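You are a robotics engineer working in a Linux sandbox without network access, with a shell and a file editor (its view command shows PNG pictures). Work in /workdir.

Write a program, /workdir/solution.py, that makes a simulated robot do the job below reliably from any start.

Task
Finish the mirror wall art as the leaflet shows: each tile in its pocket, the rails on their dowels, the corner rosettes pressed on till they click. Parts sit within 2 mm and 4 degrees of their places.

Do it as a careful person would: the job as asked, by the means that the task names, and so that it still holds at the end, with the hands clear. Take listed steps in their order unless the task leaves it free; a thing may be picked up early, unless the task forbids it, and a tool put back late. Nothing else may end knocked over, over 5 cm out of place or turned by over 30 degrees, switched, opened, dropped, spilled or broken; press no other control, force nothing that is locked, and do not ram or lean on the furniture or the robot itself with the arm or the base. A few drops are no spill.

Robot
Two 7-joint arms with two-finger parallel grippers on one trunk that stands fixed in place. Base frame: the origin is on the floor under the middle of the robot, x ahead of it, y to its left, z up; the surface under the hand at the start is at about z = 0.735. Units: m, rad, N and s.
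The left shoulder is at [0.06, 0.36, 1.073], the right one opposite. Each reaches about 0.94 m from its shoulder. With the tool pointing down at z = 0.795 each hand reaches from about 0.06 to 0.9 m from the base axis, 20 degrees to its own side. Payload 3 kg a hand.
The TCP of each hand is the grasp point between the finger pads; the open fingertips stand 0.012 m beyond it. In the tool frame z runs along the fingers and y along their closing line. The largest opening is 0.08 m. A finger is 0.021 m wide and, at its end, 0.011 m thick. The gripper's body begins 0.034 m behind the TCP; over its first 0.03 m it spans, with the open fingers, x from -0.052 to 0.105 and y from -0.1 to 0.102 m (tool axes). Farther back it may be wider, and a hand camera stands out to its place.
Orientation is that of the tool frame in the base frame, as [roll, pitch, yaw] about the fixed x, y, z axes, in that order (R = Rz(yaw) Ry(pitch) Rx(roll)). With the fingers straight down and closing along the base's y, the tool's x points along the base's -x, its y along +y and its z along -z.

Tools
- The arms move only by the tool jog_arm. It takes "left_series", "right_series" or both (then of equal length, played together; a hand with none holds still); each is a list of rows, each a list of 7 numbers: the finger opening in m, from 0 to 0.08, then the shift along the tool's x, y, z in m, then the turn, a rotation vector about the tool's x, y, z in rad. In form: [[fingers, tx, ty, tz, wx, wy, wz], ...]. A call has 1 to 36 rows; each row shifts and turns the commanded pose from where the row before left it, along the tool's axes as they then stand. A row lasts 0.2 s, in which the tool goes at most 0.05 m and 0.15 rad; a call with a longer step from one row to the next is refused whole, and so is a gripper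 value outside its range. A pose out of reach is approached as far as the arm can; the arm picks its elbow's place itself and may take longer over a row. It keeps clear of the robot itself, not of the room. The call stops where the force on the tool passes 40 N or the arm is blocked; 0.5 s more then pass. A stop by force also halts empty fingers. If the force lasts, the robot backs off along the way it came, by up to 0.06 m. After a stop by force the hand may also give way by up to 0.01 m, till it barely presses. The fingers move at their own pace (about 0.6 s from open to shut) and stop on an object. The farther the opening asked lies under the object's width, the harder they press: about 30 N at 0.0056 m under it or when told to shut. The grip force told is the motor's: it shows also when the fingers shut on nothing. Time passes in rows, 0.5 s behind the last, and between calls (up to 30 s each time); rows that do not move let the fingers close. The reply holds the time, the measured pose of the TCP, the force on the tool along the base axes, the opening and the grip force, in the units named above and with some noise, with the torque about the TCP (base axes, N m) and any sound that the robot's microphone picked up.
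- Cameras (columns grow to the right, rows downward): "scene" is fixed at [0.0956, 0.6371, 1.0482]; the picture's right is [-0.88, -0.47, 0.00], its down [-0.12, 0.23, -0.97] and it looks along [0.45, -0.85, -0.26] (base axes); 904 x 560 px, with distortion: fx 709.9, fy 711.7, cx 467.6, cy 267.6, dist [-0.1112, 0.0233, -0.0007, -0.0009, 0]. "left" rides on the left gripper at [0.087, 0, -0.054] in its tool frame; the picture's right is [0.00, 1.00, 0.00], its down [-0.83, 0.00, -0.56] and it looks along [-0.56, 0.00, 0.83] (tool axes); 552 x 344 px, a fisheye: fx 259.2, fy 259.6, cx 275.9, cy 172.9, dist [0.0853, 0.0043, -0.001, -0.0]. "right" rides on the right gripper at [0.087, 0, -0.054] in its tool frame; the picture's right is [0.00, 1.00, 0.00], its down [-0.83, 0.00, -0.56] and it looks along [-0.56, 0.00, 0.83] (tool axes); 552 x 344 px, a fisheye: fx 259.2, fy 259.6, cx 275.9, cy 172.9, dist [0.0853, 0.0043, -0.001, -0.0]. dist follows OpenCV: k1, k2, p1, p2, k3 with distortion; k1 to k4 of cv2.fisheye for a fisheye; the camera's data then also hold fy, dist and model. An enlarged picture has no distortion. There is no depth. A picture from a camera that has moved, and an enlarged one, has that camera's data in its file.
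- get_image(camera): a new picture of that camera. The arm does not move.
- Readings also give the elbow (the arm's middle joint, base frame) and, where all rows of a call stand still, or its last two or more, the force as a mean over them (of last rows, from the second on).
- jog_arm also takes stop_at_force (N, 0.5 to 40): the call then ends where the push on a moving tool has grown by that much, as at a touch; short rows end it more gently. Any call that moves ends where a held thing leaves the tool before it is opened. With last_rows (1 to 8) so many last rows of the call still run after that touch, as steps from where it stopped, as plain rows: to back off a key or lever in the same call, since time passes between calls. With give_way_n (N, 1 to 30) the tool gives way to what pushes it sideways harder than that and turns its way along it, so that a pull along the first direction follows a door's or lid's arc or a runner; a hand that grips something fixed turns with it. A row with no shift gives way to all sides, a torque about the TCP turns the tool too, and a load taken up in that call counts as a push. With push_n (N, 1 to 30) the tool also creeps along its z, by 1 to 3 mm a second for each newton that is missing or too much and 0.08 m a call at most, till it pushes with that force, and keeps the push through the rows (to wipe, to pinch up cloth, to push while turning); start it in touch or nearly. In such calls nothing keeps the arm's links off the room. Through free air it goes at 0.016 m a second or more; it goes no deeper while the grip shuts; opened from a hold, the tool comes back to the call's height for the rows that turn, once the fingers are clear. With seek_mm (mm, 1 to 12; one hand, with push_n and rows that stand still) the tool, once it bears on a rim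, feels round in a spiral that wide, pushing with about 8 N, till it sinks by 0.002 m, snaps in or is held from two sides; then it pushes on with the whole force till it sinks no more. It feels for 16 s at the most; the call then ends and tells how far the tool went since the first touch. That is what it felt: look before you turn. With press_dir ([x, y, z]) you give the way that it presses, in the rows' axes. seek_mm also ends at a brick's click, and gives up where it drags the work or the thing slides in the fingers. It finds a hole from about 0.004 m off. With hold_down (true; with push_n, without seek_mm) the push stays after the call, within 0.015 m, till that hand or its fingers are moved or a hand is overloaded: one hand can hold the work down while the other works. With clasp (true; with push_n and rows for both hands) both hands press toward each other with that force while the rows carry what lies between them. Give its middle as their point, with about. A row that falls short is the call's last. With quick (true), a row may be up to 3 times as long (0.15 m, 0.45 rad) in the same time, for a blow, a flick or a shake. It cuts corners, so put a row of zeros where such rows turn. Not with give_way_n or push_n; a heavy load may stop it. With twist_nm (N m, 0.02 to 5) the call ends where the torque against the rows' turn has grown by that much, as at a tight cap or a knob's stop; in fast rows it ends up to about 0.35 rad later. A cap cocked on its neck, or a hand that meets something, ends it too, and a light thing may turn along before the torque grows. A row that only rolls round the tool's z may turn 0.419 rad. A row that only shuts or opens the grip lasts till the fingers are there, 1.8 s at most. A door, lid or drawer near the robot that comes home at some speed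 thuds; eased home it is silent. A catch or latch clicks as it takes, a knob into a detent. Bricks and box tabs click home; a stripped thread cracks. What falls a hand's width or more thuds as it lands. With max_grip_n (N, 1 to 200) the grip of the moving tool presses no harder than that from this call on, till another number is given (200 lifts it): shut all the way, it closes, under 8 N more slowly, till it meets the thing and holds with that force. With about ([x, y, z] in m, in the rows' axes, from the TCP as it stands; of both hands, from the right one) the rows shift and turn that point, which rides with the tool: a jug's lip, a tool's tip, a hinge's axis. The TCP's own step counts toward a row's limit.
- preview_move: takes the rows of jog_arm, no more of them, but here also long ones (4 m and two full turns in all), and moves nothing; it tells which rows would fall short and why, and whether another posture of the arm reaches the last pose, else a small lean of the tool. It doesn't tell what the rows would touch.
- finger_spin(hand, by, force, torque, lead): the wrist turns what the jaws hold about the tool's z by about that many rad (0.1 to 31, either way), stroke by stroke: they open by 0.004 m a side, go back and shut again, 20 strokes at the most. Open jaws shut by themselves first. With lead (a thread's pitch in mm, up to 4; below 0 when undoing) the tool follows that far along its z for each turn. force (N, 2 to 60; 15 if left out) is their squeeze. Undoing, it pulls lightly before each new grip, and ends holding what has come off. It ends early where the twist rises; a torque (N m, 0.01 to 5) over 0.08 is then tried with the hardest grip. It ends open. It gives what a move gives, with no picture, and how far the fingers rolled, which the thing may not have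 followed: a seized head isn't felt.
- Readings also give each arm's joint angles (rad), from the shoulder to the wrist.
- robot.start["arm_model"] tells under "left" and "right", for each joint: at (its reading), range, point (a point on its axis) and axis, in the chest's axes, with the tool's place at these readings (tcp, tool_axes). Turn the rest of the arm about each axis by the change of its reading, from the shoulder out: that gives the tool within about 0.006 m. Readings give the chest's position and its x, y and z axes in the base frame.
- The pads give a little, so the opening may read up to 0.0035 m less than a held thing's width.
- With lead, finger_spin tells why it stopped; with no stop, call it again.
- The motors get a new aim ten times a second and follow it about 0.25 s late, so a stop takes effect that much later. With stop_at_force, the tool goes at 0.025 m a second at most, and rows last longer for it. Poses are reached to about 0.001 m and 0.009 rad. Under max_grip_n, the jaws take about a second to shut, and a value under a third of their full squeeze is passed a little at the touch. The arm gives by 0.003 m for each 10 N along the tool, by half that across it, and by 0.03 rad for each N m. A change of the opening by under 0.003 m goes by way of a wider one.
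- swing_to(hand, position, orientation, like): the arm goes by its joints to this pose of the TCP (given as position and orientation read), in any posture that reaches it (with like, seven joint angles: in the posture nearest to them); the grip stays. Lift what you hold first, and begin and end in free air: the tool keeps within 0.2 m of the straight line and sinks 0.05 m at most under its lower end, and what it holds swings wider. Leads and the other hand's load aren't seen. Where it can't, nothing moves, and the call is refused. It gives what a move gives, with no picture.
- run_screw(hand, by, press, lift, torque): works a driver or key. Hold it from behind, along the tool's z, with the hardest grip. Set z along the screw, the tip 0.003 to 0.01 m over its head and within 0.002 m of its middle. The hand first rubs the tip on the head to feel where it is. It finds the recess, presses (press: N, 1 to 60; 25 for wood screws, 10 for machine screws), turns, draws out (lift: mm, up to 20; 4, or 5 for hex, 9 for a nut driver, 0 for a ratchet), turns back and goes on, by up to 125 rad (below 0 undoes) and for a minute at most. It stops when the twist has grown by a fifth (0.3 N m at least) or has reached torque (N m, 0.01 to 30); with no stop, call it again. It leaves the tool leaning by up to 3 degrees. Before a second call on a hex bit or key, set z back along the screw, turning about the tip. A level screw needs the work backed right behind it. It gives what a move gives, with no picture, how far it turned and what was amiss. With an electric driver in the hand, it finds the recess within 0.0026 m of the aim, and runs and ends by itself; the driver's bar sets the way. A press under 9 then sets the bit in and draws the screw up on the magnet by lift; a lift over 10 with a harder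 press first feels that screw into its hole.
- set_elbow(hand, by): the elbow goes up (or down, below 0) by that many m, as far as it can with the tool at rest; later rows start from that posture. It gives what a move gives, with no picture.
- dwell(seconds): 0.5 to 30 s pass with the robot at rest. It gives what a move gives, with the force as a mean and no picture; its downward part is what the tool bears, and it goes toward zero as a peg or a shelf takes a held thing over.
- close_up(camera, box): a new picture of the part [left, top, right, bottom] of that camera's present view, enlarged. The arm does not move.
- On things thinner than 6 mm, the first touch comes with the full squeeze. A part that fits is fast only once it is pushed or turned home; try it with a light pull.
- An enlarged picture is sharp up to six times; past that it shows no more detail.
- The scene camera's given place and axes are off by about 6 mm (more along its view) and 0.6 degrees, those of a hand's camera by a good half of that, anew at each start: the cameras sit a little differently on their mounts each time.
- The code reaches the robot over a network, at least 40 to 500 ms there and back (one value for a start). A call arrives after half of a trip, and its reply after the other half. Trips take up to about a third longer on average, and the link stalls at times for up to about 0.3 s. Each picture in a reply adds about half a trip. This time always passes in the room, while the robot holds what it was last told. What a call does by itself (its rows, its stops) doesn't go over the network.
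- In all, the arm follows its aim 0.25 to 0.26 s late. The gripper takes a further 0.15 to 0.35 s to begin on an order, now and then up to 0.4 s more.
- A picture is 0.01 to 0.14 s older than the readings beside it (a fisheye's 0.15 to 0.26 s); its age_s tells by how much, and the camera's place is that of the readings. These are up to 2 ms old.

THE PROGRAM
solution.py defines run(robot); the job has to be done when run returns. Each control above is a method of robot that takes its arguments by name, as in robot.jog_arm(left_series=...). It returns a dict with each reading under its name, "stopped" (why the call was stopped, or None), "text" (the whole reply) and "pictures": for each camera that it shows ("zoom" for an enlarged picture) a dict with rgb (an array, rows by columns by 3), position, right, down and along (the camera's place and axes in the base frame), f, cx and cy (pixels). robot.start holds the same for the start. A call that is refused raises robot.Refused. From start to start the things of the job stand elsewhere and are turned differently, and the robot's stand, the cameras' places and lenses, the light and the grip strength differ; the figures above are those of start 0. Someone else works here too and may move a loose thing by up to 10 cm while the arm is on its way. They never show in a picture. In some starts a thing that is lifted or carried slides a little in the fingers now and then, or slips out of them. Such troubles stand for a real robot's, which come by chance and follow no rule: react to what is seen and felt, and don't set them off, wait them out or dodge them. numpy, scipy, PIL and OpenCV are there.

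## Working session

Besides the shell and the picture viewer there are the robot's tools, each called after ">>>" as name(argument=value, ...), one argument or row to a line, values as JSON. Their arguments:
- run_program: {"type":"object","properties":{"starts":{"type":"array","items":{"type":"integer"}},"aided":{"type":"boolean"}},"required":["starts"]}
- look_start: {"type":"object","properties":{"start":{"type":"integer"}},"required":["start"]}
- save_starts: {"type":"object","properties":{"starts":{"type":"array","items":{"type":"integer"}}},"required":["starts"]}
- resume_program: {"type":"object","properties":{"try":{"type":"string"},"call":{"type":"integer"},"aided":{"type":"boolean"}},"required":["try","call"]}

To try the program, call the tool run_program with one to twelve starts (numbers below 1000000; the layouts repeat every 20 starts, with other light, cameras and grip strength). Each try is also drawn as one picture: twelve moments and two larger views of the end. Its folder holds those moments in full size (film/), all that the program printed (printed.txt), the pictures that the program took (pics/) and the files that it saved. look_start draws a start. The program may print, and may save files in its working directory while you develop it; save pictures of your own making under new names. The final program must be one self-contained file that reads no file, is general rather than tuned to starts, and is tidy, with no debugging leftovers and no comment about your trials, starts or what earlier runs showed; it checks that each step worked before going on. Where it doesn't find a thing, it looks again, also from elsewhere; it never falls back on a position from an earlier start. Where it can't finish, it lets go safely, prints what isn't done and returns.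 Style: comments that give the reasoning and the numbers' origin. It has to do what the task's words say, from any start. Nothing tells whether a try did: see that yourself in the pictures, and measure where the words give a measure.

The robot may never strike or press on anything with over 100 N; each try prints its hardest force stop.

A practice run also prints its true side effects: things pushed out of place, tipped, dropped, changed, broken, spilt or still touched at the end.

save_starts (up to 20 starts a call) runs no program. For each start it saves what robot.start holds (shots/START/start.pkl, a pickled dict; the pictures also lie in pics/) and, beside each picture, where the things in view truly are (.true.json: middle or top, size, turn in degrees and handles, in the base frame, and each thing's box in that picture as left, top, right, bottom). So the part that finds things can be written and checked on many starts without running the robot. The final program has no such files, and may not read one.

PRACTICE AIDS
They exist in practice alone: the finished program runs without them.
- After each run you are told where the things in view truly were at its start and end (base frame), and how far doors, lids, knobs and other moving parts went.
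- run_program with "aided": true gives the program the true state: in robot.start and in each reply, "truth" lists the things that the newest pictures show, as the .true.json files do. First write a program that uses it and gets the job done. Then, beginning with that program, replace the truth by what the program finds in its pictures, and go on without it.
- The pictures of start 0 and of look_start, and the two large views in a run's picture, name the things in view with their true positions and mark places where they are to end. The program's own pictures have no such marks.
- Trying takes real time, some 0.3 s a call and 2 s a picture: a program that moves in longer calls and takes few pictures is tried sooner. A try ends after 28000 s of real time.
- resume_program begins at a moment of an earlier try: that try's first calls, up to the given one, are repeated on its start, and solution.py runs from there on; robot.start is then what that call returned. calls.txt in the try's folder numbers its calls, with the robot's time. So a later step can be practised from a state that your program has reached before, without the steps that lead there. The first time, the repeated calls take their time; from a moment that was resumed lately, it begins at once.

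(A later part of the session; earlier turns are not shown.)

```bash
cd /workdir; cat src/e_arm.py src/f_plan.py
```

```text
# ---------------------------------------------------------------- the arms

OPEN, TIP = 0.08, 12 * MM                          # widest opening; fingertips beyond the TCP
CRUISE = TABLE + 0.06                              # what is carried clears a rosette on the panel by 13 mm
DOWN = np.diag([-1.0, 1.0, -1.0])                  # fingers down, camera toward the robot
# The hand in the tool's frame, from the robot's description and the pictures of it.
HAND = [block((-0.028, 0.028), ys, (-0.105, -0.034)) for ys in ((-0.104, 0), (0, 0.104))] + [
    block((-0.052, 0), (-0.019, 0.019), (-0.08, -0.037)),                       # box opposite the camera
    Solid([(x, y, z) for y in (-0.016, 0.016)                                   # camera and its bracket
           for x, z in ((0.106, -0.066), (0.091, -0.046), (0.084, -0.081), (0.02, -0.055), (0.02, -0.105))]),
    block((-0.044, 0.044), (-0.09, 0.044), (-0.16, -0.105)),                    # flange
    column(ring(circle(0.07, 8), 0), -0.28, -0.16),                             # wrist
]


class Trouble(Exception):
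    """A step did not go as planned, so the table has to be looked at anew."""


def hand_solids(tool, opening):
    return [solid.at(tool) for solid in HAND + finger_solids(opening)]


def hand_pose(position, yaw, lean=(0, 0, 0)):
    """The tool pointing down, turned by yaw, then leaned by a level rotation vector."""
    return frame(position, turn(lean) @ turn(UP * yaw) @ DOWN)


def toward(bearing, angle):
    """The lean that points the fingers along a bearing."""
    return np.cross(heading(bearing), UP) * angle


def yaw_and_lean(pose):
    axis = np.cross(pose[:3, 2], UP)
    lean = axis / np.sinc(np.arccos(np.clip(-pose[2, 2], -1, 1)) / np.pi)
    return yaw_of(turn(-lean) @ pose[:3, :3] @ DOWN), lean


def camera_pose(target, distance, yaw, pitch):
    """The tool's pose at which its camera looks at a point from a distance; at pitch 0.6, straight down."""
    pose = hand_pose((0, 0, 0), yaw, toward(yaw + np.pi, pitch))
    return shifted(pose, target - carry(pose @ MOUNT, (0, 0, distance)))


def clearance(solids, obstacles, enough):
    """The least gap between two sets of solids, counted up to enough."""
    least, (lows, highs) = enough, np.array([other.box for other in obstacles]).swapaxes(0, 1)
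    for solid in solids:
        for near in np.flatnonzero(np.maximum(lows - solid.box[1], solid.box[0] - highs).max(1) < least):
            least = min(least, solid.gap(obstacles[near]))
    return least


class Linkage:
    """An arm's joints by the robot's description, to foresee where the elbow goes. It takes many postures at once."""

    def __init__(self, model, chest):
        self.points, self.axes, self.angles = np.add(model["point"], chest), np.array(model["axis"]), model["at"]
        self.lows, self.highs = np.transpose(model["range"])
        self.forward = np.sign((self.points[5] - self.points[3]) @ self.axes[4])       # the forearm's axis, toward the hand
        self.tool = frame(np.add(model["tcp"], chest), turn(turn_of(np.transpose(model["tool_axes"]))))

    def place(self, postures):
        """The tool's poses, and each joint's point and axis."""
        moves = np.tile(np.eye(4), (len(postures), 7, 1, 1))
        turns, shifts = moves[..., :3, :3], moves[..., :3, 3]
        turns[:] = turn(((postures - self.angles)[..., None] * self.axes).reshape(-1, 3)).reshape(turns.shape)
        shifts[:] = self.points - np.einsum("njab,jb->nja", turns, self.points)
        for joint in range(1, 7):
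            moves[:, joint] = moves[:, joint - 1] @ moves[:, joint]
        points, axes = np.einsum("njab,sjb->snja", turns, [self.points, self.axes])
        return moves[:, -1] @ self.tool, points + shifts, axes

    @staticmethod
    def errors(tools, goals):
        turns = Rotation.from_matrix(goals[..., :3, :3] @ tools[:, :3, :3].swapaxes(1, 2))
        return np.c_[goals[..., :3, 3] - tools[:, :3, 3], turns.as_rotvec()]

    def step(self, postures, goal):
        """The robot makes the least change of its joints; one that is at its limit leaves the work to the others."""
        tools, points, axes = self.place(postures)
        errors = self.errors(tools, goal)
        gains = np.concatenate([np.cross(axes, tools[:, None, :3, 3] - points), axes], -1)
        change, free = np.zeros(postures.shape), np.ones(postures.shape, bool)
        for _ in range(2):
            used, rest = gains * free[..., None], errors - np.einsum("njk,nj->nk", gains, change * ~free)
            solved = used @ np.linalg.solve(used.swapaxes(1, 2) @ used + 1e-4 * np.eye(6), rest[..., None])
            wanted = postures + change * ~free + solved[..., 0]
            change, free = wanted.clip(self.lows, self.highs) - postures, (self.lows < wanted) & (wanted < self.highs)
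        return postures + change

    def play(self, postures, poses, obstacles):
        """Leads the arm along poses from each of the postures; returns the least room that each has to spare.

        The links count as balls of 0.055 m radius: two at the elbow, and four along the forearm, which
        passes beside the wrist. They are to keep 0.01 m off things. A twisted upper arm and a joint near
        its limit count as little room, and a tool that falls short as none.
        """
        count, passed = len(postures), []
        for pose in poses:
            postures = self.step(self.step(postures, pose), pose)
            passed.append(postures)
        postures = np.concatenate(passed)
        tools, points, axes = self.place(postures)
        balls = np.array([points[:, 3] + side * axes[:, 3] for side in (-0.055, 0.055)] +
                         [points[:, 5] - back * self.forward * axes[:, 4] + side * axes[:, 5]
                          for back, side in ((0, 0), (0, 0.075), (0.1, 0.06), (0.24, 0))])
        gaps = np.min([solid.heights(balls).max(-1).min(0) for solid in obstacles], 0) - 0.065
        limits = np.minimum(postures - self.lows, self.highs - postures).min(1)
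        misses = np.linalg.norm(self.errors(tools, np.repeat(poses, count, 0)) * np.repeat([1, 0.2], 3), axis=1)
        twists = np.maximum(0.015, 0.1 - 0.05 * np.abs(postures[:, 2]))
        return np.min([gaps, twists, 6 * MM + 0.15 * limits - 2 * misses], 0).reshape(-1, count).min(0)


class Arm:
    """One arm: its newest readings, its moves, its camera, and the thing that it holds."""

    def __init__(self, robot, side):
        self.robot, self.side = robot, side
        self.linkage = Linkage(robot.start["arm_model"][side], robot.start["chest position"])
        self.shoulder = self.linkage.points[0]
        self.mirror = 1 if side == "right" else -1           # the left arm's angles are those of a mirror image
        # The last joint turns the tool about its z, which points down; this is its range as a yaw.
        self.yaws = np.sort(-self.mirror * np.array([self.linkage.lows[6], self.linkage.highs[6]]))
        self.mount, self.grip = MOUNT, OPEN
        self.load = self.held = None               # the thing in the hand, and its pose in the tool's frame
        self.clicked = False
        self.read(robot.start)
        self.lens = robot.start["pictures"][side]

    def read(self, reply):
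        self.pose = frame(reply[self.side + "_position"],
                          Rotation.from_euler("xyz", reply[self.side + "_orientation"]).as_matrix())
        self.opening = reply[self.side + "_grip_width"]
        self.joints = np.array(reply[self.side + "_joint angles"])
        self.clicked |= "snap" in str(reply.get("heard"))

    @property
    def position(self):
        return self.pose[:3, 3]

    def bearing(self, point):
        return np.arctan2(*(point - self.shoulder)[1::-1])

    def wrist_yaw(self, pose):
        """The tool's yaw as the last joint has it, counted through that joint's range."""
        x, y, _ = (self.shoulder - pose[:3, 3]) @ pose[:3, :3]
        return wrap(np.arctan2(y, x) - self.yaws.mean()) + self.yaws.mean()

    def stretch(self, pose):
        """The distance from the shoulder to the point where the wrist's joints meet.

        By the arm's model that point is 0.207 m behind the TCP and 0.088 m to its side, toward the
        shoulder. The arm spans 0.213 m when folded and 0.719 m when stretched.
        """
        back = self.shoulder - carry(pose, (0, 0, -0.207))
        along = back @ pose[:3, 2]
        return np.hypot(along, np.sqrt(back @ back - along ** 2) - 0.088)

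    def strain(self, pose):
        """0 for a pose that is easily reached, 1 and more for one that is out of reach.

        The arm swings its elbow as it likes. That uses up to 0.5 rad of the last joint's range, and lets
        the hand come 0.04 m nearer than the folded arm spans. Near poses are hardest on the way down to them.
        """
        spare = np.abs(self.yaws - self.wrist_yaw(pose)).min()
        folded = self.stretch(shifted(pose, UP * max(0.0, CRUISE + 0.025 - pose[2, 3])))
        return max(0.0, (0.25 - folded) / 0.08, 1 - (0.707 - self.stretch(pose)) / 0.03, 1 - (spare - 0.1) / 0.6)

    def between(self, start, goal, step, swing):
        """Poses on the straight way to a goal, turning the way that the last joint allows."""
        (yaw, lean), (goal_yaw, goal_lean) = yaw_and_lean(start), yaw_and_lean(goal)
        by = wrap(goal_yaw - yaw)
        if abs(by) > 0.2:
            by += 2 * np.pi * np.round((self.wrist_yaw(goal) - self.wrist_yaw(start) - by) / (2 * np.pi))
        way = goal[:3, 3] - start[:3, 3]
        count = int(max(np.linalg.norm(way) / step, (abs(by) + np.linalg.norm(goal_lean - lean)) / swing)) + 1
        return [hand_pose(start[:3, 3] + way * share, yaw + by * share, lean + (goal_lean - lean) * share)
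                for share in np.arange(1, count + 1) / count]

    def along(self, way, step=0.03, swing=0.2):
        """Poses along a way, from its first one on."""
        return way[:1] + [pose for a, b in zip(way, way[1:]) for pose in self.between(a, b, step, swing)]

    def rows(self, goals, step=0.045, swing=0.14):
        """The rows that lead from the present pose through the goals."""
        poses = self.along([self.pose, *goals], step, swing)
        steps = [inverse(a) @ b for a, b in zip(poses, poses[1:])]
        return [[float(value) for value in (self.grip, *by[:3, 3], *turn_of(by))] for by in steps]

    def stage(self, like):
        """A pose in free air before the shoulder, with the wrist turned about as in another pose."""
        bearing = 0.25 * self.mirror
        yaw = np.clip(self.wrist_yaw(like), *(self.yaws + (0.9, -0.9)))
        return hand_pose(self.shoulder + 0.43 * heading(bearing) - 0.06 * UP, bearing + yaw)

    def postures(self, stage):
        """Ways to hold the tool at a stage, the one with the elbow on top first, then with it ever farther aside."""
        twists = np.outer(sorted(np.linspace(-0.2, 0.2, 21), key=abs), (-1, 0, 1, 0, 0, 0, 0))
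        postures = np.array([0.25, -0.3, 0, 2.5, 0, 0.9, -self.mirror * self.wrist_yaw(stage)])
        for _ in range(10):
            postures = self.linkage.step(postures + twists, stage)
        return self.linkage.step(self.linkage.step(postures, stage), stage)

    def can_follow(self, goals):
        """Asks the robot, which also knows where the arm would meet itself, and moves nothing for it."""
        finest = next(rows for scale in itertools.count(1) if len(rows := self.rows(goals, 0.045 * scale, 0.14 * scale)) <= 36)
        try:
            reply = self.robot.preview_move(**{self.side + "_series": finest})
        except self.robot.Refused:
            return False
        return not reply.get(self.side + " hand would fall short")

    def heed(self, reply, may_stop=False):
        """Takes in a move's reply; returns whether it was stopped. A stop that was not asked for is trouble."""
        self.read(reply)
        if self.load and self.opening < self.load.shape.width - 6 * MM:         # the pads give 3.5 mm at most
            name, self.load = self.load.shape.name, None
            raise Trouble(f"the {name} has slipped out of the hand")
        if reply["stopped"] and not may_stop:
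            raise Trouble(f"the {self.side} arm {reply['stopped']}")
        return bool(reply["stopped"])

    def jog(self, rows, **options):
        """Plays rows, 36 to a call; returns whether a touch has stopped them."""
        return any(self.heed(self.robot.jog_arm(**{self.side + "_series": rows[first:first + 36]}, **options),
                             "stop_at_force" in options) for first in range(0, len(rows), 36))

    def move(self, *goals, step=0.045, rest=2):
        """Goes through the goals. The arm runs 0.25 s late: a row of rest keeps it from cutting a corner."""
        self.jog(self.rows([goal for goal in goals for _ in range(2)] + [goals[-1]] * (rest - 1), step))

    def lower(self, depth, force, step=1 * MM):
        """Goes straight down, slowly; returns whether a touch ended it."""
        return self.jog(self.rows([shifted(self.pose, -UP * depth)], step), stop_at_force=force)

    def settle(self, goal):
        """The arm takes its aim in steps of 1 mm and 0.009 rad, so half a diagonal of that is the best to ask for."""
        for _ in range(4):
            error = inverse(self.pose) @ goal
            if np.linalg.norm(error[:2, 3]) < 0.7 * MM and abs(error[2, 3]) < 0.8 * MM and abs(turn_of(error)[2]) < 0.006:
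                return
            self.move(goal, rest=1)
        if np.linalg.norm(goal[:3, 3] - self.position) > 4 * MM:
            raise Trouble(f"the {self.side} arm falls short")

    def raise_elbow(self):
        self.heed(self.robot.set_elbow(hand=self.side, by=0.2))

    def swing(self, stage, posture):
        angles = Rotation.from_matrix(stage[:3, :3]).as_euler("xyz")
        try:
            self.heed(self.robot.swing_to(hand=self.side, position=stage[:3, 3].tolist(), orientation=angles.tolist(),
                                          like=posture.tolist()))
        except self.robot.Refused as refusal:
            raise Trouble(f"the {self.side} arm can't change its posture ({refusal})") from None

    def fingers(self, opening):
        self.grip = float(np.clip(opening, 0, OPEN))
        self.jog(self.rows([self.pose] * 3))

    def look(self, points=None):
        """An enlarged picture that holds these points, or the widest that is of use."""
        lens, box = self.lens, (126, 0, 426, 290)
        if points is not None:
            seen = carry(inverse(self.pose @ self.mount), points)
            out = np.hypot(seen[:, 0], seen[:, 1]) + 1e-9
            angle = np.arctan2(out, seen[:, 2])
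            radius = angle * np.polyval([*lens["dist"][3::-1], 1], angle ** 2)
            pixels = (lens["cx"], lens["cy"]) + lens["f"] * seen[:, :2] * (radius / out)[:, None]
            size = np.array(lens["rgb"].shape[1::-1]) - 1
            box = (*(pixels.min(0) - 2).clip(0, size - 20), *(pixels.max(0) + 2).clip(20, size))
        picture = self.robot.close_up(camera=self.side, box=[int(edge) for edge in box])["pictures"]["zoom"]
< truncated lines 277-294 >
...n() + 0.1 * MM].mean(0))


@functools.lru_cache
def grips(shape, ferrying):
    """The tool's poses in a part's frame, each with a cost. The fingers close across the parallel sides.

    For reach the hand may lean, best with the camera's side raised. A part that is only moved on the
    table may be taken lower down and at more of a slant.
    """
    yaws = np.arange(0, 2 * np.pi, np.pi if shape.period else np.pi / 8)
    alongs = {"tile": (5,), "rail": (12, 24, 45, 65) if ferrying else (12, 24), "rosette": ()}[shape.kind]
    leans = np.arange(-4, 7) / 8 if ferrying else (0, 0.25) if shape.kind == "tile" else (0, 0.25, 0.5)
    tips, found = 3 * MM if ferrying and shape.kind != "rosette" else TIPS[shape.kind], []
    for yaw, along, lean in itertools.product(yaws, [0, *alongs, *-np.array(alongs)], leans):
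        tool = hand_pose((along * MM, 0, 0), yaw, toward(yaw + np.pi, lean))
        tool = shifted(tool, UP * (tips - carry(tool, finger_solids(0)[0].corners)[:, 2].min()))
        if clearance([solid.at(tool) for solid in HAND], [shape.hull], 3 * MM) >= 3 * MM:
            found.append((3 * abs(along) * MM / shape.radius + (3 if shape.kind == "tile" else 1) * abs(lean), tool))
    return found


class Bench:
    """What is known of the table, and the ways to move in it. Nothing in here moves the robot."""

    def __init__(self, arms):
        self.arms = arms
        self.pillars = [column(arm.shoulder + ring(circle(0.08, 8), 0), 0, arm.shoulder[2] + 0.07) for arm in arms]
        self.room = self.panel = None
        self.things, self.filled = [], []
        self.setbacks = 0                          # since a part last went in

    def fixtures(self):
        return [self.room.wall] + self.room.leaflets + self.pillars

    def loose(self, but=None):
        return [thing.solid for thing in self.things if thing is not but]

    def built(self):
        """The panel and the parts on it."""
        return ([solid.at(self.panel) for solid in PANEL.solids] +
                [seat.shape.hull.at(self.panel @ seat.pose) for seat in self.filled])

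    def obstacles(self, but=None):
        return self.fixtures() + self.loose(but) + self.built() + [self.room.slab]

    def margin(self, solids, obstacles):
        """The room to spare, up to 4 mm. The arm is good to 1.5 mm; wall and leaflets are known to 3 mm."""
        return min(clearance(solids, self.fixtures(), 8.5 * MM) - 3 * MM, clearance(solids, obstacles, 5.5 * MM)) - 1.5 * MM

    def route(self, arm, start, goal, thing=None, held=None):
        """Up, across and down, or None if there is no room. The hand turns on the way, or else at a place
        where it can: at either end, in the open, or drawn back from between the leaflets."""
        body, obstacles = HAND + finger_solids(OPEN) + ([thing.shape.hull.at(held)] if thing else []), self.obstacles(thing)

        def room(poses):
            return min(clearance([solid.at(pose) for solid in body], obstacles, 0.012) for pose in poses)

        ends = first, last = [shifted(pose, UP * max(0.0, CRUISE - min(solid.at(pose).box[0][2] for solid in body)))
                              for pose in (start, goal)]
        height, strain = max(first[2, 3], last[2, 3]), max(0.1, *map(arm.strain, ends))
        places = [last[:3, 3], first[:3, 3], (first + last)[:3, 3] / 2, (0.42, -0.2, height + 0.03)]
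        places += [end[:3, 3] - 0.2 * heading(bearing) for end in ends if end[0, 3] > 0.5 for bearing in (0, 0.35, -0.35)]
        best, chosen, most = -np.inf, None, room(ends)
        for stops in [[]] + [[frame((*place[:2], max(height, place[2])), end[:3, :3]) for end in ends] for place in places]:
            poses = arm.along([first, *stops, last])
            spare = room(poses)
            score = spare - 0.016 * np.clip(max(map(arm.strain, poses)) - strain, 0, 0.5)
            if spare > min(4 * MM, most - 1 * MM) and score > best + 1 * MM:
                best, chosen = score, [first, *stops, last, goal]
            if best >= most:
                break
        return chosen

    def retreat(self, arm, pose):
        """The way from a pose back to the stage, where the arm can change its posture."""
        return self.route(arm, pose, arm.stage(pose))

    def leeway(self, arm, way, postures=None):
        """The room that the arm's links have to spare on a way: from its present posture, or from each of others."""
        if postures is None:
            return self.leeway(arm, [arm.pose, *way], arm.joints[None])[0]
        return arm.linkage.play(postures, arm.along(way), self.obstacles(arm.load))

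    def vantages(self, arm, target, radius, yaw=None):
        """Poses from which the camera has a thing of this size in sight, the nearest and steepest first."""
        yaw, obstacles = arm.bearing(target) if yaw is None else yaw, self.obstacles()
        for farther, (by, pitch) in itertools.product((0, 0.06, 0.14), (
                (0, 0.3), (0.6, 0.1), (-0.6, 0.1), (0, 0.0), (1.3, 0.1), (-1.3, 0.1), (0, 0.65), (0, -0.25),
                (2.2, 0.0), (0, 1.0), (1.0, 1.0))):
            pose = camera_pose(target, 0.15 + radius + farther, yaw + by, pitch)
            if arm.strain(pose) < 0.1 and clearance(hand_solids(pose, OPEN), obstacles, 0.015) >= 0.015:
                yield pose

    def picks(self, arm, thing, pose, ferrying=False):
        """The ways to take a thing that stands at a pose, as (cost, grip, opening), the best first."""
        found, obstacles = [], self.obstacles(thing)
        for cost, grip in grips(thing.shape, ferrying):
            strain = arm.strain(pose @ grip)
            for spare in (12 * MM, 6 * MM, 4 * MM) if strain < 1 else ():
                opening = thing.shape.width + spare
                margin = self.margin(hand_solids(pose @ grip, opening), obstacles)
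                if margin > 0:
                    found.append((cost + strain - (margin + spare / 3) / (4 * MM), grip, opening))
                    break
        return sorted(found, key=lambda item: item[0])

    def onto_seats(self, arm, thing, pose):
        """The ways from a pose straight to an empty seat, as (cost, grip, opening, goal, seat), the best first."""
        shape, ways, obstacles = thing.shape, [], self.loose(thing) + [self.room.slab]
        seats = [seat for seat in SEATS if seat.shape is shape and seat not in self.filled]
        for (cost, grip, opening), seat, yaw in itertools.product(
                self.picks(arm, thing, pose), seats, np.arange(0, 6.28, shape.period or np.pi / 4)):
            goal = self.panel @ seat.pose @ flat(0, 0, yaw, 0)
            strain, turning = arm.strain(goal @ grip), abs(arm.wrist_yaw(goal @ grip) - arm.wrist_yaw(pose @ grip))
            if strain < 1:
                ways.append((cost + strain + 0.1 * turning, grip, opening, goal, seat))
        found = []
        for cost, grip, opening, goal, seat in sorted(ways, key=lambda item: item[0]):
            margin = self.margin(hand_solids(goal @ grip, shape.width + 5 * MM), obstacles)
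            if margin > 0:
                found.append((cost - margin / (4 * MM), grip, opening, goal, seat))
            if len(found) >= 12:
                break
        return sorted(found, key=lambda item: item[0])

    def on_table(self, thing, pose):
        """Whether the thing would stand well within the table's edges and off everything else."""
        hull = thing.shape.hull.at(pose)
        return (self.room.has(self.room.inland, carry(pose, 0.7 * thing.shape.corners)).all() and
                clearance([hull], self.fixtures() + self.loose(thing) + self.built(), 0.012) >= 0.012)

    def handy(self, thing, pose):
        """Whether from there one of the arms takes the thing to a seat, or rolls it upright, with ease."""
        return self.on_table(thing, pose) and any(
            any(max(arm.strain(pose @ grip), arm.strain(goal @ grip)) < 0.3
                for _, grip, _, goal, _ in self.onto_seats(arm, thing, pose)) or
            any(arm.strain(tool) < 0.3 for tool, _, _ in self.rolls(arm, thing, pose)) for arm in self.arms)

    def onto_table(self, arm, thing):
        """The ways to stand a thing at a handy place, the nearest first; they have no seat themselves."""
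        picks, obstacles = self.picks(arm, thing, thing.pose, True)[:4], self.obstacles(thing)
        spots = [thing.pose[:2, 3], *itertools.product(np.arange(0.26, 0.68, 0.04), np.arange(-0.5, 0.25, 0.04))]
        yaws = yaw_of(thing.pose) + np.array([0, 1, -1, 2, -2, 3, -3, 4]) * np.pi / 4
        for spot, yaw in itertools.product(sorted(spots, key=lambda spot: apart(spot, thing.spot)), yaws) if picks else ():
            goal = flat(*spot, yaw)
            if not self.on_table(thing, goal):
                continue
            ways = [(cost, grip, opening, goal, None) for cost, grip, opening in picks if arm.strain(goal @ grip) < 0.3
                    and self.margin(hand_solids(goal @ grip, opening), obstacles) > 0]
            if ways and self.handy(thing, goal):
                yield ways[0]

    def touches(self, arm, thing, way, lean):
        """The ways to set the fingertips' lowest edge to a thing for a pull, as (tool, opening).

        For a pull square to a long side, open fingers hook behind that side. Otherwise shut fingers press
        on the top, behind its middle, since the table's friction tips the thing forward.
        Leaning by over 0.8 rad the fingers slide on a rail's top, so they then bear on the bevel behind it.
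        """
        shape, opening = thing.shape, 0.0
        top, share = carry(thing.pose, UP * shape.height), np.sin(way - yaw_of(thing.pose))
        back = yaw_of(thing.pose) - np.sign(share) * np.pi / 2
        tools = [tips_down(yaw, back, lean) for yaw in (back, back + np.pi)]
        if shape.period and abs(share) > 0.99:
            spots = [top + heading(back) * (shape.width / 2 + by) - UP * 7 * MM for by in (3 * MM, 0.5 * MM) if lean < 1]
            opening = 0.03 if shape.kind == "rail" else 8 * MM
        elif shape.kind == "rail":
            behind = SLIDING * shape.height * abs(share) - 4.5 * MM        # the force's line stays well within the foot
            edge = top + heading(back) * behind if lean < 0.8 else top + heading(back) * 7.5 * MM - UP * 1.5 * MM
            spots = [edge + thing.pose[:3, 0] * along for along in (0, 0.04, -0.04, 0.065, -0.065)]
        else:
            spots = [top - heading(way) * (4 * MM if shape.kind == "tile" else 7 * MM)]
            tools = [tips_down(yaw, yaw + quarter * np.pi / 2, lean)
                     for quarter in (2, 0, 1, 3) for yaw in arm.bearing(top) + np.arange(24) * np.pi / 12]
        tools = [shifted(tool, spot) for spot in spots for tool in tools]
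        return [(tool, opening) for tool in tools if self.can_pull(arm, thing, tool, opening)]

    def can_pull(self, arm, thing, tool, opening):
        """A pull is a last resort, so the hand may pass 2.5 mm from the wall and 5 mm from loose things,
        and the fingers 1 mm nearer still."""
        solids = [solid.at(tool) for solid in HAND + finger_solids(opening, -1 * MM)]
        return (arm.strain(tool) < 1 and self.margin(solids, self.obstacles(thing)) > -2 * MM and
                clearance(solids, self.loose(thing) + self.built(), 5 * MM) >= 5 * MM)

    def rolls(self, arm, thing, pose=None):
        """Ways to turn a fallen rail over by a quarter, its foot ahead, as (tool, opening, shift).

        The back edge of the shut fingertips presses on it 5 mm behind the edge that it is to tip over, which
        is too near for it to slide. The tips then draw ahead and sink, till it has passed its balance.
        """
        shape, pose = thing.shape, thing.pose if pose is None else pose
        sides_ahead = [side for side in (1, -1) if thing.is_rail and side * shape.fall[1, 2] + shape.fall[2, 2] < -0.5]
        for lean, side, half_turn in itertools.product((0.08, 0.25, 0.45), sides_ahead, (0, np.pi)):
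            way, pivot = yaw_of(pose) + side * np.pi / 2, (side * shape.corners[shape.corners[:, 2] < MM, 1]).max()
            spot, shift = carry(pose, (0, side * (pivot - 5 * MM), shape.height)), 26 * MM * heading(way)
            tool = shifted(tips_down(way + half_turn, way, lean), spot)
            sunk = shifted(tool, shift - UP * (shape.height - 3 * MM))
            if self.on_table(thing, shifted(pose, shift)) and all(self.can_pull(arm, thing, at, 0.0) for at in (tool, sunk)):
                yield tool, 0.0, shift

    def drags(self, arm, thing):
        """Ways to pull a thing toward the open, as (tool, opening, shift).

        First come those to a handy place, then those to where it can be grasped, then any that gains ground.
        Pressing fingers may slide, so a hook counts threefold, and each new try begins with another lean.
        """
        shape, pose, obstacles = thing.shape, thing.pose, self.fixtures() + self.loose(thing) + self.built()
        inward = (0.45, -0.15, TABLE) - pose[:3, 3]
        pulls = itertools.product(np.arange(16) * 22.5 - 180, (0.1, 0.075, 0.05, 0.03))
        leans = 0.2, 0.45, 0.1, 0.3, 0.6, 0.7
        if shape.kind == "rail":
            inward, leans = pose[:3, 1] * (pose[:3, 1] @ inward), (0.3, 0.5, 0.7, 0.85, 0.95, 1.05)
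            # Pressing fingers slide off the narrow top when they have gone about 20 mm across.
            pulls = [(side * angle, length) for side in (1, -1) for angle, length in (
                (90, 0.1), (90, 0.075), (90, 0.05), (90, 0.03), (35, 0.04), (145, 0.04), (15, 0.075), (165, 0.075))]
        pulls = [(yaw_of(pose) + np.radians(angle), length, 3 if abs(angle) == 90 else 1) for angle, length in pulls]
        pulls.sort(key=lambda pull: -pull[2] * pull[1] * heading(pull[0]) @ inward)
        touches = functools.cache(functools.partial(self.touches, arm, thing))

        def steps(way, length):
            return np.outer(np.arange(length, 0.005, -0.01), heading(way))

        @functools.cache
        def rank(way, length):
            end = shifted(pose, length * heading(way))
            if clearance([shape.hull.at(shifted(pose, step)) for step in steps(way, length)], obstacles, 4 * MM) < 4 * MM:
                return None
            if self.handy(thing, end):
                return 0
            if heading(way) @ inward <= 0 or end[0, 3] < self.room.front + 0.025:
                return None
            return 1 if any(self.picks(hand, thing, end, True) for hand in self.arms) else 2

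        for best, (way, length, _), lean in itertools.product(range(3), pulls, np.roll(leans, -self.setbacks)):
            for tool, opening in touches(way, lean) if rank(way, length) == best else ():
                if all(self.can_pull(arm, thing, shifted(tool, step), opening) for step in steps(way, length)):
                    yield tool, opening, length * heading(way)
                    break
```

```bash
cd /workdir; cat src/g_job.py
```

```text
# ---------------------------------------------------------------- the job

AMPLE = 0.025                                      # room for the links that covers the errors of the arm's model
ROOMY = 0.016                                      # more room than a twisted or a folded arm counts as having
PANEL_FOUND = 0.58                                 # the panel matches by 0.65 to 0.95, a wrong pose by 0.55 at most


def around(pose, half_x, half_y, z=0.0):
    """The corners of a patch to take a picture of."""
    return carry(pose, ring(rectangle(half_x, half_y), z))


class Job(Bench):
    """Each part is set by the hand that does it more easily; the other is parked meanwhile."""

    def __init__(self, robot):
        super().__init__([Arm(robot, "right"), Arm(robot, "left")])
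        self.working, self.surveys = self.arms[1], 0
        self.worked_at = []                        # only near these places can a part have fallen over
        self.open_seat = None                      # a seat that has been worked on but not yet been checked

    # ---- getting about

    def in_turn(self):
        return sorted(self.arms, key=lambda arm: arm is not self.working)

    def turn_to(self, arm):
        if arm is not self.working:
            self.park(self.working)
            self.working = arm

    def park(self, arm):
        """On its own side, and higher than the other arm's wrist comes."""
        self.travel(arm, hand_pose((0.42, -0.4 * arm.mirror, 1.3), 0))

    def prepare(self, arm, goal, onward=(), need=0.0):
        """Gets the empty arm into a posture that leads to a goal and onward with the leeway needed, if there is one.

        The arm lets its elbow drift as it moves, and the wall may be only 0.23 m beside the shoulder.
        """
        way, stage, posture = self.route(arm, arm.pose, goal), arm.stage(goal), None
        leeway = self.leeway(arm, [*way, *onward]) if way else -1.0
        way = leeway < (AMPLE if onward else need) and self.route(arm, stage, goal)
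        if way:
            postures = arm.postures(stage)
            leeways = self.leeway(arm, [stage, *way, *onward], postures).clip(None, 2 * AMPLE)
            if leeways.max() > (leeway + 3 * MM if leeway > need else need):
                leeway, posture = leeways.max(), postures[leeways.argmax()]
        if leeway > need:
            self.turn_to(arm)
        if posture is not None:
            self.follow(arm, arm.stage(arm.pose))
            arm.swing(stage, posture)
        return leeway > need

    def follow(self, arm, goal, rest=2):
        """Goes the route to a goal. If a link would come too near to something, the elbow is raised when the hand is up."""
        way = self.route(arm, arm.pose, goal, arm.load, arm.held)
        if not way:
            raise Trouble(f"the {arm.side} hand finds no way")
        if self.leeway(arm, way) < -5 * MM:
            arm.move(way[0])
            arm.raise_elbow()
        arm.move(*way, rest=rest)

    def travel(self, arm, goal, rest=2):
        self.turn_to(arm)
        if self.room is None:                      # nothing is known yet, but the hands start high above it all
            return arm.move(goal, rest=rest)
        if not arm.load and not self.prepare(arm, goal):
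            raise Trouble(f"the {arm.side} arm finds no way")
        self.worked_at += [goal[:3, 3]] * int(goal[2, 3] < CRUISE + 0.01)
        self.follow(arm, goal, rest)

    def can_do(self, arm, goal, onward, need):
        """Makes the arm ready to go to a goal and onward, if it can do that and also get away again."""
        back = onward is not None and self.retreat(arm, [goal, *onward][-1])
        return bool(back and self.prepare(arm, goal, onward + back, need) and
                    arm.can_follow(self.route(arm, arm.pose, goal) + onward + back[:1]))

    def look_at(self, pose, radius, skip, yaw=None):
        """A picture of the patch round a pose, if a hand gets there; with skip, from another place than before."""
        for need, arm in itertools.product((ROOMY, 0.0), self.in_turn()):
            poses = list(itertools.islice(self.vantages(arm, pose[:3, 3], radius, yaw), skip + 4))
            for vantage in poses[skip:] + poses[:skip]:
                if self.can_do(arm, vantage, [], need):
                    arm.grip = OPEN
                    self.travel(arm, vantage, rest=3)
                    return arm.look(carry(pose, ring(circle(radius, 8), 0.01)))
        return None

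    def look_at_panel(self, pose, radius, skip, yaw):
        view = self.look_at(pose, radius, skip, yaw)
        if view is None:
            raise Trouble("there is no place to look at the panel from")
        return view

    # ---- finding things

    def survey(self):
        """Looks over the whole table from six places, a little others each time, and finds all that is on it."""
        arm, views = self.arms[0], []
        arm.grip, off = OPEN, 0.015 * (heading(0.8 + 2.4 * self.surveys) - heading(0.8))      # never farther out
        self.surveys += 1
        for x, pitch, ys in ((0.52, 0.1, (-0.41, -0.16, 0.14)), (0.38, 0.38, (0.14, -0.16, -0.41))):
            for y in ys:
                pose = hand_pose((0, 0, 0), 0, toward(np.pi, pitch))
                self.travel(arm, shifted(pose, off + (x, y, 1.16) - carry(pose, MOUNT[:3, 3])), rest=3)
                views.append(arm.look())
        self.room = Room(views)
        known, self.panel = self.panel, self.room.panel_guess()
        self.room.find_leaflets(self.panel)
        self.find_panel([self.panel, self.panel @ flat(0, 0, np.pi, 0)] + ([] if known is None else [known]))
        if arm.mount is MOUNT:
            self.calibrate(arm)
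            for view in views:
                view.mount = arm.mount
            self.room = Room(views)
        self.room.find_leaflets(self.panel)
        if self.arms[1].mount is MOUNT:
            self.calibrate(self.arms[1])
        if self.open_seat:
            self.check()
        self.things = find_things(views, self.room, panel_with(self.filled), self.panel, self.wanted())

    def wanted(self):
        return [shape for shape in SHAPES if any(seat.shape is shape and seat not in self.filled for seat in SEATS)]

    def find_panel(self, guesses):
        """Its outline is the same when turned by a half; only the pockets tell which way round it lies."""
        for skip in range(3):
            view = self.look_at_panel(self.panel, 0.17, skip, 0.0)
            spread = sliding(0.01, 0.05, 0.01, 0.02) if view.mount is MOUNT else sliding(0.01, 0.05)
            pose, match = max((fit_pose(view, panel_with(self.filled), guess, spread, sliding(0.015, 0.04, 1.6 * spread[2]))
                               for guess in guesses), key=lambda fit: fit[1])
            if match > PANEL_FOUND:
                self.panel = flat(*pose[:2, 3], yaw_of(pose))
                return
        raise Trouble("the panel is not found")

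    def calibrate(self, arm):
        """Finds how the camera really sits on a hand, from four views of the panel at several yaws and pitches.

        The first arm's views also fix the panel's pose; the second then needs less variety.
        """
        target, sightings, known = self.panel[:3, 3] + UP * 0.02, [], arm is not self.arms[0]
        for by, pitch, distance in ((1.2, 0.1, 0.26), (-0.3, 0.1, 0.22), (0, 0.55, 0.3), (-1.5, 0.45, 0.26),
                                    (-0.7, 0.0, 0.3), (0.6, 0.0, 0.3), (0, 0.25, 0.26), (0, -0.15, 0.28)):
            vantage = camera_pose(target, distance, arm.bearing(target) + by * arm.mirror, pitch)
            if len(sightings) < 4 and arm.strain(vantage) < 0.5 and self.can_do(arm, vantage, [], 0.0):
                self.travel(arm, vantage, rest=4)
                view = arm.look(around(self.panel, 0.135, 0.1, 0.02))
                pose, match = fit_pose(view, PANEL, self.panel, sliding(0.01, 0.05, 0.01, 0.02), sliding(0.015, 0.03, 0.016))
                sightings += [(view, pose)] * (match > PANEL_FOUND)
        mount, panel, error = calibrate(sightings, self.panel, known)
        if len(sightings) < 3 - known or error > 1.0:              # good views agree within 0.45 pixels
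            raise Trouble(f"the {arm.side} camera's views of the panel do not agree")
        arm.mount, self.panel = mount, panel

    def track_panel(self, view, covers=()):
        """The panel is light and slides under a part that is led in, so each picture of it corrects its pose.

        Shadows beside the tiles can mimic a shift of 3 mm, so a large one has to fit clearly better.
        """
        model, covers = panel_with(self.filled), view.fingers() + list(covers)
        pose, match = fit_pose(view, model, self.panel, sliding(0.5 * MM, 0.003), (), covers)
        slid, better = fit_pose(view, model, self.panel, sliding(2 * MM, 0.01), sliding(4 * MM, 0.015), covers)
        if better > match + 0.08:
            pose, match = slid, better
        if match < PANEL_FOUND - 0.12:             # from so near, few of its edges are in sight, and those in shadow
            raise Trouble("the panel has moved")
        self.panel = pose

    def inspect(self, thing):
        """Settles by a close look what a thing is and where it stands."""
        shapes = [shape for shape in self.wanted() if (shape.kind == "rail") == thing.is_rail]
        shapes = [thing.sort] if thing.doubt > 0.01 else shapes    # a wide search also meets other parts
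        if any(apart(place, thing.spot) < 0.15 for place in self.worked_at):
            shapes += [fallen for shape in shapes for fallen in shape.fallen]
        spot = thing.pose[:3, 3] if thing.match > GOOD else np.array([*thing.spot[:2], TABLE])
        view = self.look_at(frame(spot), (0.14 if thing.is_rail else 0.06) + thing.doubt / 2, thing.looks)
        if view is None:
            guesses = []
        elif thing.is_rail:
            guesses = identify(view, shapes, spot, 0.028 + thing.doubt, yaw_of(thing.pose), 0.12 + 6 * thing.doubt)
        else:
            guesses = identify(view, shapes, spot, 0.014 + thing.doubt)
        thing.looks += 1
        if guesses and guesses[0][0] > GOOD:
            thing.guesses, (thing.match, thing.shape, pose) = guesses, guesses[0]
            thing.stands_at(pose)
            thing.settled = len(guesses) < 2 or thing.match > guesses[1][0] + 0.05 or thing.looks > 2
        elif thing.looks > 1 and thing.match > GOOD + 0.1:
            raise Trouble(f"the {thing.shape.name} has been moved")
        elif thing.looks > 1:
            thing.guesses, thing.shape, thing.settled = [], None, True

    def candidates(self, seats):
        """The things that belong in these seats, one by one. Rails lie in a row toward the wall and go from its open end."""
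        needed, left = [seat.shape for seat in seats], list(self.things)
        rails = needed[0].kind == "rail"

        def promise(thing):
            if thing.settled or thing.is_rail != rails:
                return thing.match * (thing.sort in needed)
            # Glare may have hidden a thing's shape, but nothing that lies among our parts is left out.
            guesses = [match - 2 * (thing.match - match) for match, shape, _ in thing.guesses if shape.upright in needed]
            return max([match for match in guesses if match > GOOD - 0.1] + [0.01 / apart(thing.spot, self.panel[:3, 3])])

        while needed and any(map(promise, left)):
            thing = max(filter(promise, left), key=lambda thing: min(promise(thing), GOOD) + 0.01 * (thing.spot[1] if rails else promise(thing)))
            if thing.settled:
                left.remove(thing)
                needed.remove(thing.sort)
                yield thing
            else:
                self.inspect(thing)

    # ---- handling

    def rehearse(self, thing, ways, need):
        """The first of the best few ways that its arm can really follow; that arm is made ready for it."""
        for arm, (_, grip, opening, goal, seat) in itertools.islice(ways, 16):
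            pick = thing.pose @ grip
            if self.can_do(arm, pick, self.route(arm, pick, goal @ grip, thing, inverse(grip)), need):
                return arm, grip, opening, goal, seat
        return None

    def take(self, arm, thing, grip, opening):
        shape, arm.grip = thing.shape, opening
        self.travel(arm, shifted(thing.pose @ grip, UP * HOVER), rest=3)
        view = arm.look(around(thing.pose, min(shape.radius, 0.07) + 0.015, 0.045, 0.01))
        # From here a rail's ends are out of sight, so the close look's value along it stands.
        free = np.array([shape.kind != "rail", 1, 0, 0, 0, bool(shape.period) / shape.radius])
        pose, match = fit_pose(view, shape, thing.pose, 2 * MM * free, 4 * MM * free)
        if match < GOOD:
            raise Trouble(f"the {shape.name} has been moved")
        thing.stands_at(pose)
        arm.move(shifted(pose @ grip, UP * (HOVER - 8 * MM)))
        arm.settle(shifted(pose @ grip, UP * (HOVER - 8 * MM)))
        self.grasp(arm, thing, pose, grip)

    def grasp(self, arm, thing, pose, grip):
        """From right above it, takes hold of a thing that stands at a pose."""
        shape = thing.shape
        if arm.lower(arm.position[2] - (pose @ grip)[2, 3], 6, 3 * MM):
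            raise Trouble(f"something is in the way of the fingers at the {shape.name}")
        arm.settle(pose @ grip)
        arm.fingers(0)
        if abs(arm.opening - shape.width + 1.5 * MM) > 2.5 * MM:   # the pads give about 1.5 mm
            raise Trouble(f"the fingers have missed the {shape.name}")
        # The fingers centre the part between them and square it; along them it stays where it stood.
        arm.load, arm.held = thing, inverse(grip)
        arm.held[[0, 2], 3] = (inverse(arm.pose) @ pose)[[0, 2], 3]

    def look_in_hand(self, arm, touched=False):
        """A picture past the held part; corrects the part's pose if it has slid between the pads.

        One picture tells a slide along the fingers poorly from a slide across them, so the height
        is freed only if the part has clearly moved, and stays as it is if a touch has given it.
        """
        shape, view = arm.load.shape, arm.look()
        square = flat(0, 0, 0 if shape.period else yaw_and_lean(inverse(arm.held))[0], 0)      # x along the pads
        pose, along = view.tool @ arm.held @ square, shape.kind != "rail"                      # its ends are hardly in sight
        fit, match = fit_pose(view, shape, pose, [2 * MM * along, 0.2 * MM, 0, 0, 0, 0.003], [3 * MM * along, 0, 0, 0, 0, 0])
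        if touched or apart(fit[:3, 3], pose[:3, 3]) > 0.8 * MM or match < 0.7:
            free = np.array([along, 0, not touched, 0, 15, 0])
            slid, better = fit_pose(view, shape, pose, 3 * MM * free + [0, 0.2 * MM, 0.5 * MM, 0, 0, 0.003], 8 * MM * free)
            fit = slid if better > match + 0.03 else fit
        arm.held = inverse(view.tool) @ fit @ inverse(square)
        return view

    def let_go(self, arm):
        """Opens by 2 mm a side, which is what the next row of tiles leaves, and rises."""
        arm.load = None
        arm.fingers(arm.opening + 5.5 * MM)
        arm.move(shifted(arm.pose, UP * HOVER), step=0.015, rest=1)

    def set_down(self, arm, goal):
        """Stands the held thing on the table."""
        self.travel(arm, shifted(goal @ inverse(arm.held), UP * 0.02))
        arm.lower(0.026, 4, 3 * MM)
        arm.load.moved_to(goal, 5 * MM)
        self.let_go(arm)

    def drag(self, arm, thing, tool, opening, shift):
        arm.grip = opening
        self.travel(arm, shifted(tool, UP * 0.015))
        arm.settle(shifted(tool, UP * 0.015))
        if opening:
            arm.lower(0.015, 3)
            arm.jog(arm.rows([shifted(arm.pose, shift)], 4 * MM), stop_at_force=12)
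            arm.move(shifted(arm.pose, -0.05 * shift), step=4 * MM, rest=1)       # off the rail, not to lift its edge
        elif arm.lower(0.02, 2) and abs(arm.position[2] - tool[2, 3]) < 4 * MM:
            # The arm's steps make the push waver by 3 N, so it takes about 10 N to keep a steady hold.
            start, down = arm.pose, [float(value) for value in -arm.pose[2, :3]]
            arm.jog(arm.rows([start] * 4 + [shifted(start, shift)], np.linalg.norm(shift) / 25), push_n=10, press_dir=down)
        else:
            raise Trouble(f"the fingers have missed the {thing.shape.name}")
        share = 0.9 if opening else 0.5            # pressing fingers may slide by any part of the stroke
        thing.moved_to(shifted(thing.pose, share * shift), (1 - share) * np.linalg.norm(shift))
        arm.move(shifted(arm.pose, UP * (tool[2, 3] + 0.02 - arm.position[2])), step=5 * MM)

    def pull(self, thing, ways, need):
        for arm in self.in_turn():
            for tool, opening, shift in itertools.islice(ways(arm, thing), 40):
                if self.can_do(arm, tool, [shifted(tool, shift)], need):
                    self.drag(arm, thing, tool, opening, shift)
                    return True
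        return False

    def ferry(self, thing, need):
        for arm in self.in_turn():
            way = self.rehearse(thing, zip(itertools.repeat(arm), self.onto_table(arm, thing)), need)
            if way:
                self.take(arm, thing, *way[1:3])
                self.set_down(arm, way[3])
                return True
        return False

    def bring_near(self, thing, need):
        """Rolls, carries or drags a thing that can't go straight to its seat; returns whether it could."""
        return self.pull(thing, self.rolls, need) or self.ferry(thing, need) or self.pull(thing, self.drags, need)

    def insert(self, arm, seat, goal):
        """Leads the held part into its seat and lets go. Its bevel takes up 2 mm; where that is not
        enough, the touch gives its true height, and a new picture then gives its place."""
        shape, rests = seat.shape, RESTS[seat.shape.kind]
        place, arm.clicked = inverse(self.panel) @ goal, False
        self.travel(arm, shifted(goal @ inverse(arm.held), UP * (CRUISE - 0.01 - goal[2, 3])), rest=3)
        view = self.look_in_hand(arm)
        self.track_panel(view, [shape.hull.at(view.tool @ arm.held)])
        self.open_seat = seat
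        for x, y in ((0, 0), (0, 0), (0, 0), (2, 0), (-2, 0), (0, 1.5), (0, -1.5), (4, 0), (-4, 0), (6.5, 0), (-6.5, 0)):
            goal = self.panel @ place
            above = goal @ flat(x * MM, y * MM, 0, rests[-1] + 2.5 * MM) @ inverse(arm.held)
            if not arm.jog(arm.rows([above], 5 * MM), stop_at_force=6):
                arm.settle(above)
            elif arm.position[2] > above[2, 3] + 5 * MM:
                raise Trouble(f"something lies on the seat of the {shape.name}")
            if self.push_home(arm, seat, goal):
                return
            # It has come to rest above its seat, sunk in by about half its bevel.
            pose = arm.pose @ arm.held
            error = min(goal[2, 3] + np.array(rests) - 0.8 * MM - pose[2, 3], key=abs)
            arm.held = inverse(arm.pose) @ shifted(pose, UP * error)
            arm.move(shifted(arm.pose, UP * 8 * MM), step=4 * MM, rest=3)
            view = self.look_in_hand(arm, touched=True)
            self.track_panel(view, [shape.hull.at(view.tool @ arm.held)])
        raise Trouble(f"the {shape.name} does not go in")

    def push_home(self, arm, seat, goal):
        """Lowers the held part with a light hand; returns whether it went in."""
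        entry = RESTS[seat.shape.kind][0]

        def left():
            return (arm.pose @ arm.held)[2, 3] - goal[2, 3]

        # A bevel that leads the part aside may stop the first, lightest push.
        for force in (4, 7):
            if left() > 1.2 * MM:
                arm.lower(left() + (0.5 * MM if seat.shape.kind != "rosette" else 0), force)
        if seat.shape.kind == "tile" and 1.8 * MM < left() < 0.7 * entry:         # it is past the rim, but rubs
            arm.lower(left() + 2 * MM, 12)
        if seat.shape.kind == "rosette":           # it clicks at about 6 N, 1 mm above its seat
            for force in (12, 20, 30):
                if left() < entry / 2 and not arm.clicked:
                    arm.lower(left() + force * 0.3 * MM, force)
            return arm.clicked or left() < 2 * MM
        return left() < 0.45 * entry

    def sits(self, view, seat):
        """Whether the picture shows the part in its seat. One that rides high looks shifted by nearly as much."""
        shape, pose = seat.shape, self.panel @ seat.pose
        covers = view.fingers() + [solid.at(self.panel) for solid in panel_with(set(self.filled) - {seat}).solids]
        swing = bool(shape.period) / shape.radius
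        fit, match = fit_pose(view, shape, pose, sliding(2 * MM, 2 * MM * swing), sliding(4 * MM, 3 * MM * swing), covers)
        return match > GOOD and np.linalg.norm(carry(fit, shape.corners) - carry(pose, shape.corners), axis=1).max() < 1.7 * MM

    def check(self, felt=False, clicked=False):
        """Looks at the seat last worked on; returns whether its part is in it.

        Unless a tile was felt to go in, the look is from its long side, where riding high shows best.
        """
        seat, shape = self.open_seat, self.open_seat.shape
        for skip in range(3):
            pose = self.panel @ seat.pose
            across = shape.kind == "rail" or (shape.kind == "tile" and not felt)
            yaw = wrap(2 * yaw_of(pose) + np.pi) / 2 if across else yaw_and_lean(self.working.pose)[0]
            view = self.look_at_panel(pose, max(0.09, shape.radius + 0.02), skip, yaw)
            self.track_panel(view, [shape.hull.at(pose)])
            if clicked or self.sits(view, seat):
                self.filled.append(seat)
                break
        self.open_seat = None
        return seat in self.filled

    def mount_next(self):
        """Puts one more part of the leaflet's present step in place, or else brings one nearer.

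        A cramped arm is used only if moving the part does not help.
        """
        empty, awkward = [seat for seat in SEATS if seat not in self.filled], []
        for thing in self.candidates([seat for seat in empty if seat.step == empty[0].step]):
            if self.mount(thing, ROOMY if thing.moves < 2 else 0.0):
                return
            awkward.append(thing)
        for act, need in ((self.bring_near, ROOMY), (self.mount, 0.0), (self.bring_near, 0.0)):
            if any(act(thing, need) for thing in awkward):
                return
        raise Trouble(f"no part for step {empty[0].step} is " + ("within reach" if awkward else "found"))

    def mount(self, thing, need):
        """Takes a thing straight to its seat; returns whether an arm has a way for that."""
        ways = [(arm, way) for arm in self.arms for way in self.onto_seats(arm, thing, thing.pose)[:8]]
        way = self.rehearse(thing, sorted(ways, key=lambda item: item[1][0] + 0.4 * (item[0] is not self.working)), need)
        if not way:
            return False
        arm, grip, opening, goal, seat = way
        self.take(arm, thing, grip, opening)
        self.insert(arm, seat, goal)
        left_at, clicked = arm.pose, arm.clicked
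        self.let_go(arm)
        self.things.remove(thing)
        if self.check(True, clicked):
            return True
        # It rides high, or it is not the part it seemed to be: it is taken out just as it was left.
        arm.grip = thing.shape.width + 6 * MM
        self.travel(arm, shifted(left_at, UP * HOVER))
        arm.settle(shifted(left_at, UP * HOVER))
        self.grasp(arm, thing, left_at @ inverse(grip), grip)
        raise Trouble(f"the {seat.shape.name} is not in its seat")

    def free_hands(self):
        """Stands what a hand holds back where it came from, and takes the hand up."""
        arm = self.working
        if arm.load:
            try:
                self.set_down(arm, arm.load.pose)
            except Trouble:
                if arm.load:                       # there is no way back, so it is put down where the hand is
                    arm.lower(arm.position[2] - TABLE, 4, 3 * MM)
                    self.let_go(arm)
        if arm.position[2] < CRUISE + 0.03:
            arm.grip = max(arm.grip, arm.opening + 5.5 * MM) if arm.opening > 5 * MM else arm.grip
            arm.fingers(arm.grip)
            arm.move(shifted(arm.pose, UP * 0.05), step=0.01)

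    def work(self):
        """Follows the leaflet step by step. After any trouble the table is surveyed anew."""
        known = False
        while len(self.filled) < len(SEATS) and self.setbacks < 18:
            try:
                if not known:
                    self.free_hands()
                    self.survey()
                    known = True
                else:
                    done = len(self.filled)
                    self.mount_next()
                    self.setbacks = 0 if len(self.filled) > done else self.setbacks + 1
            except Trouble as trouble:
                print(f"Looking again: {trouble}.")
                known, self.setbacks = False, self.setbacks + 2


def run(robot):
    job = Job(robot)
    try:
        job.work()
    except robot.Refused as refusal:
        print("The robot refused a call:", refusal)
    try:
        job.free_hands()
        job.park(job.working)
    except (Trouble, robot.Refused) as trouble:
        print("While clearing the hands:", trouble)
    missing = [seat.shape.name for seat in SEATS if seat not in job.filled]
    print("Not done: " + ", ".join(missing) if missing else "The wall art is finished.")
```

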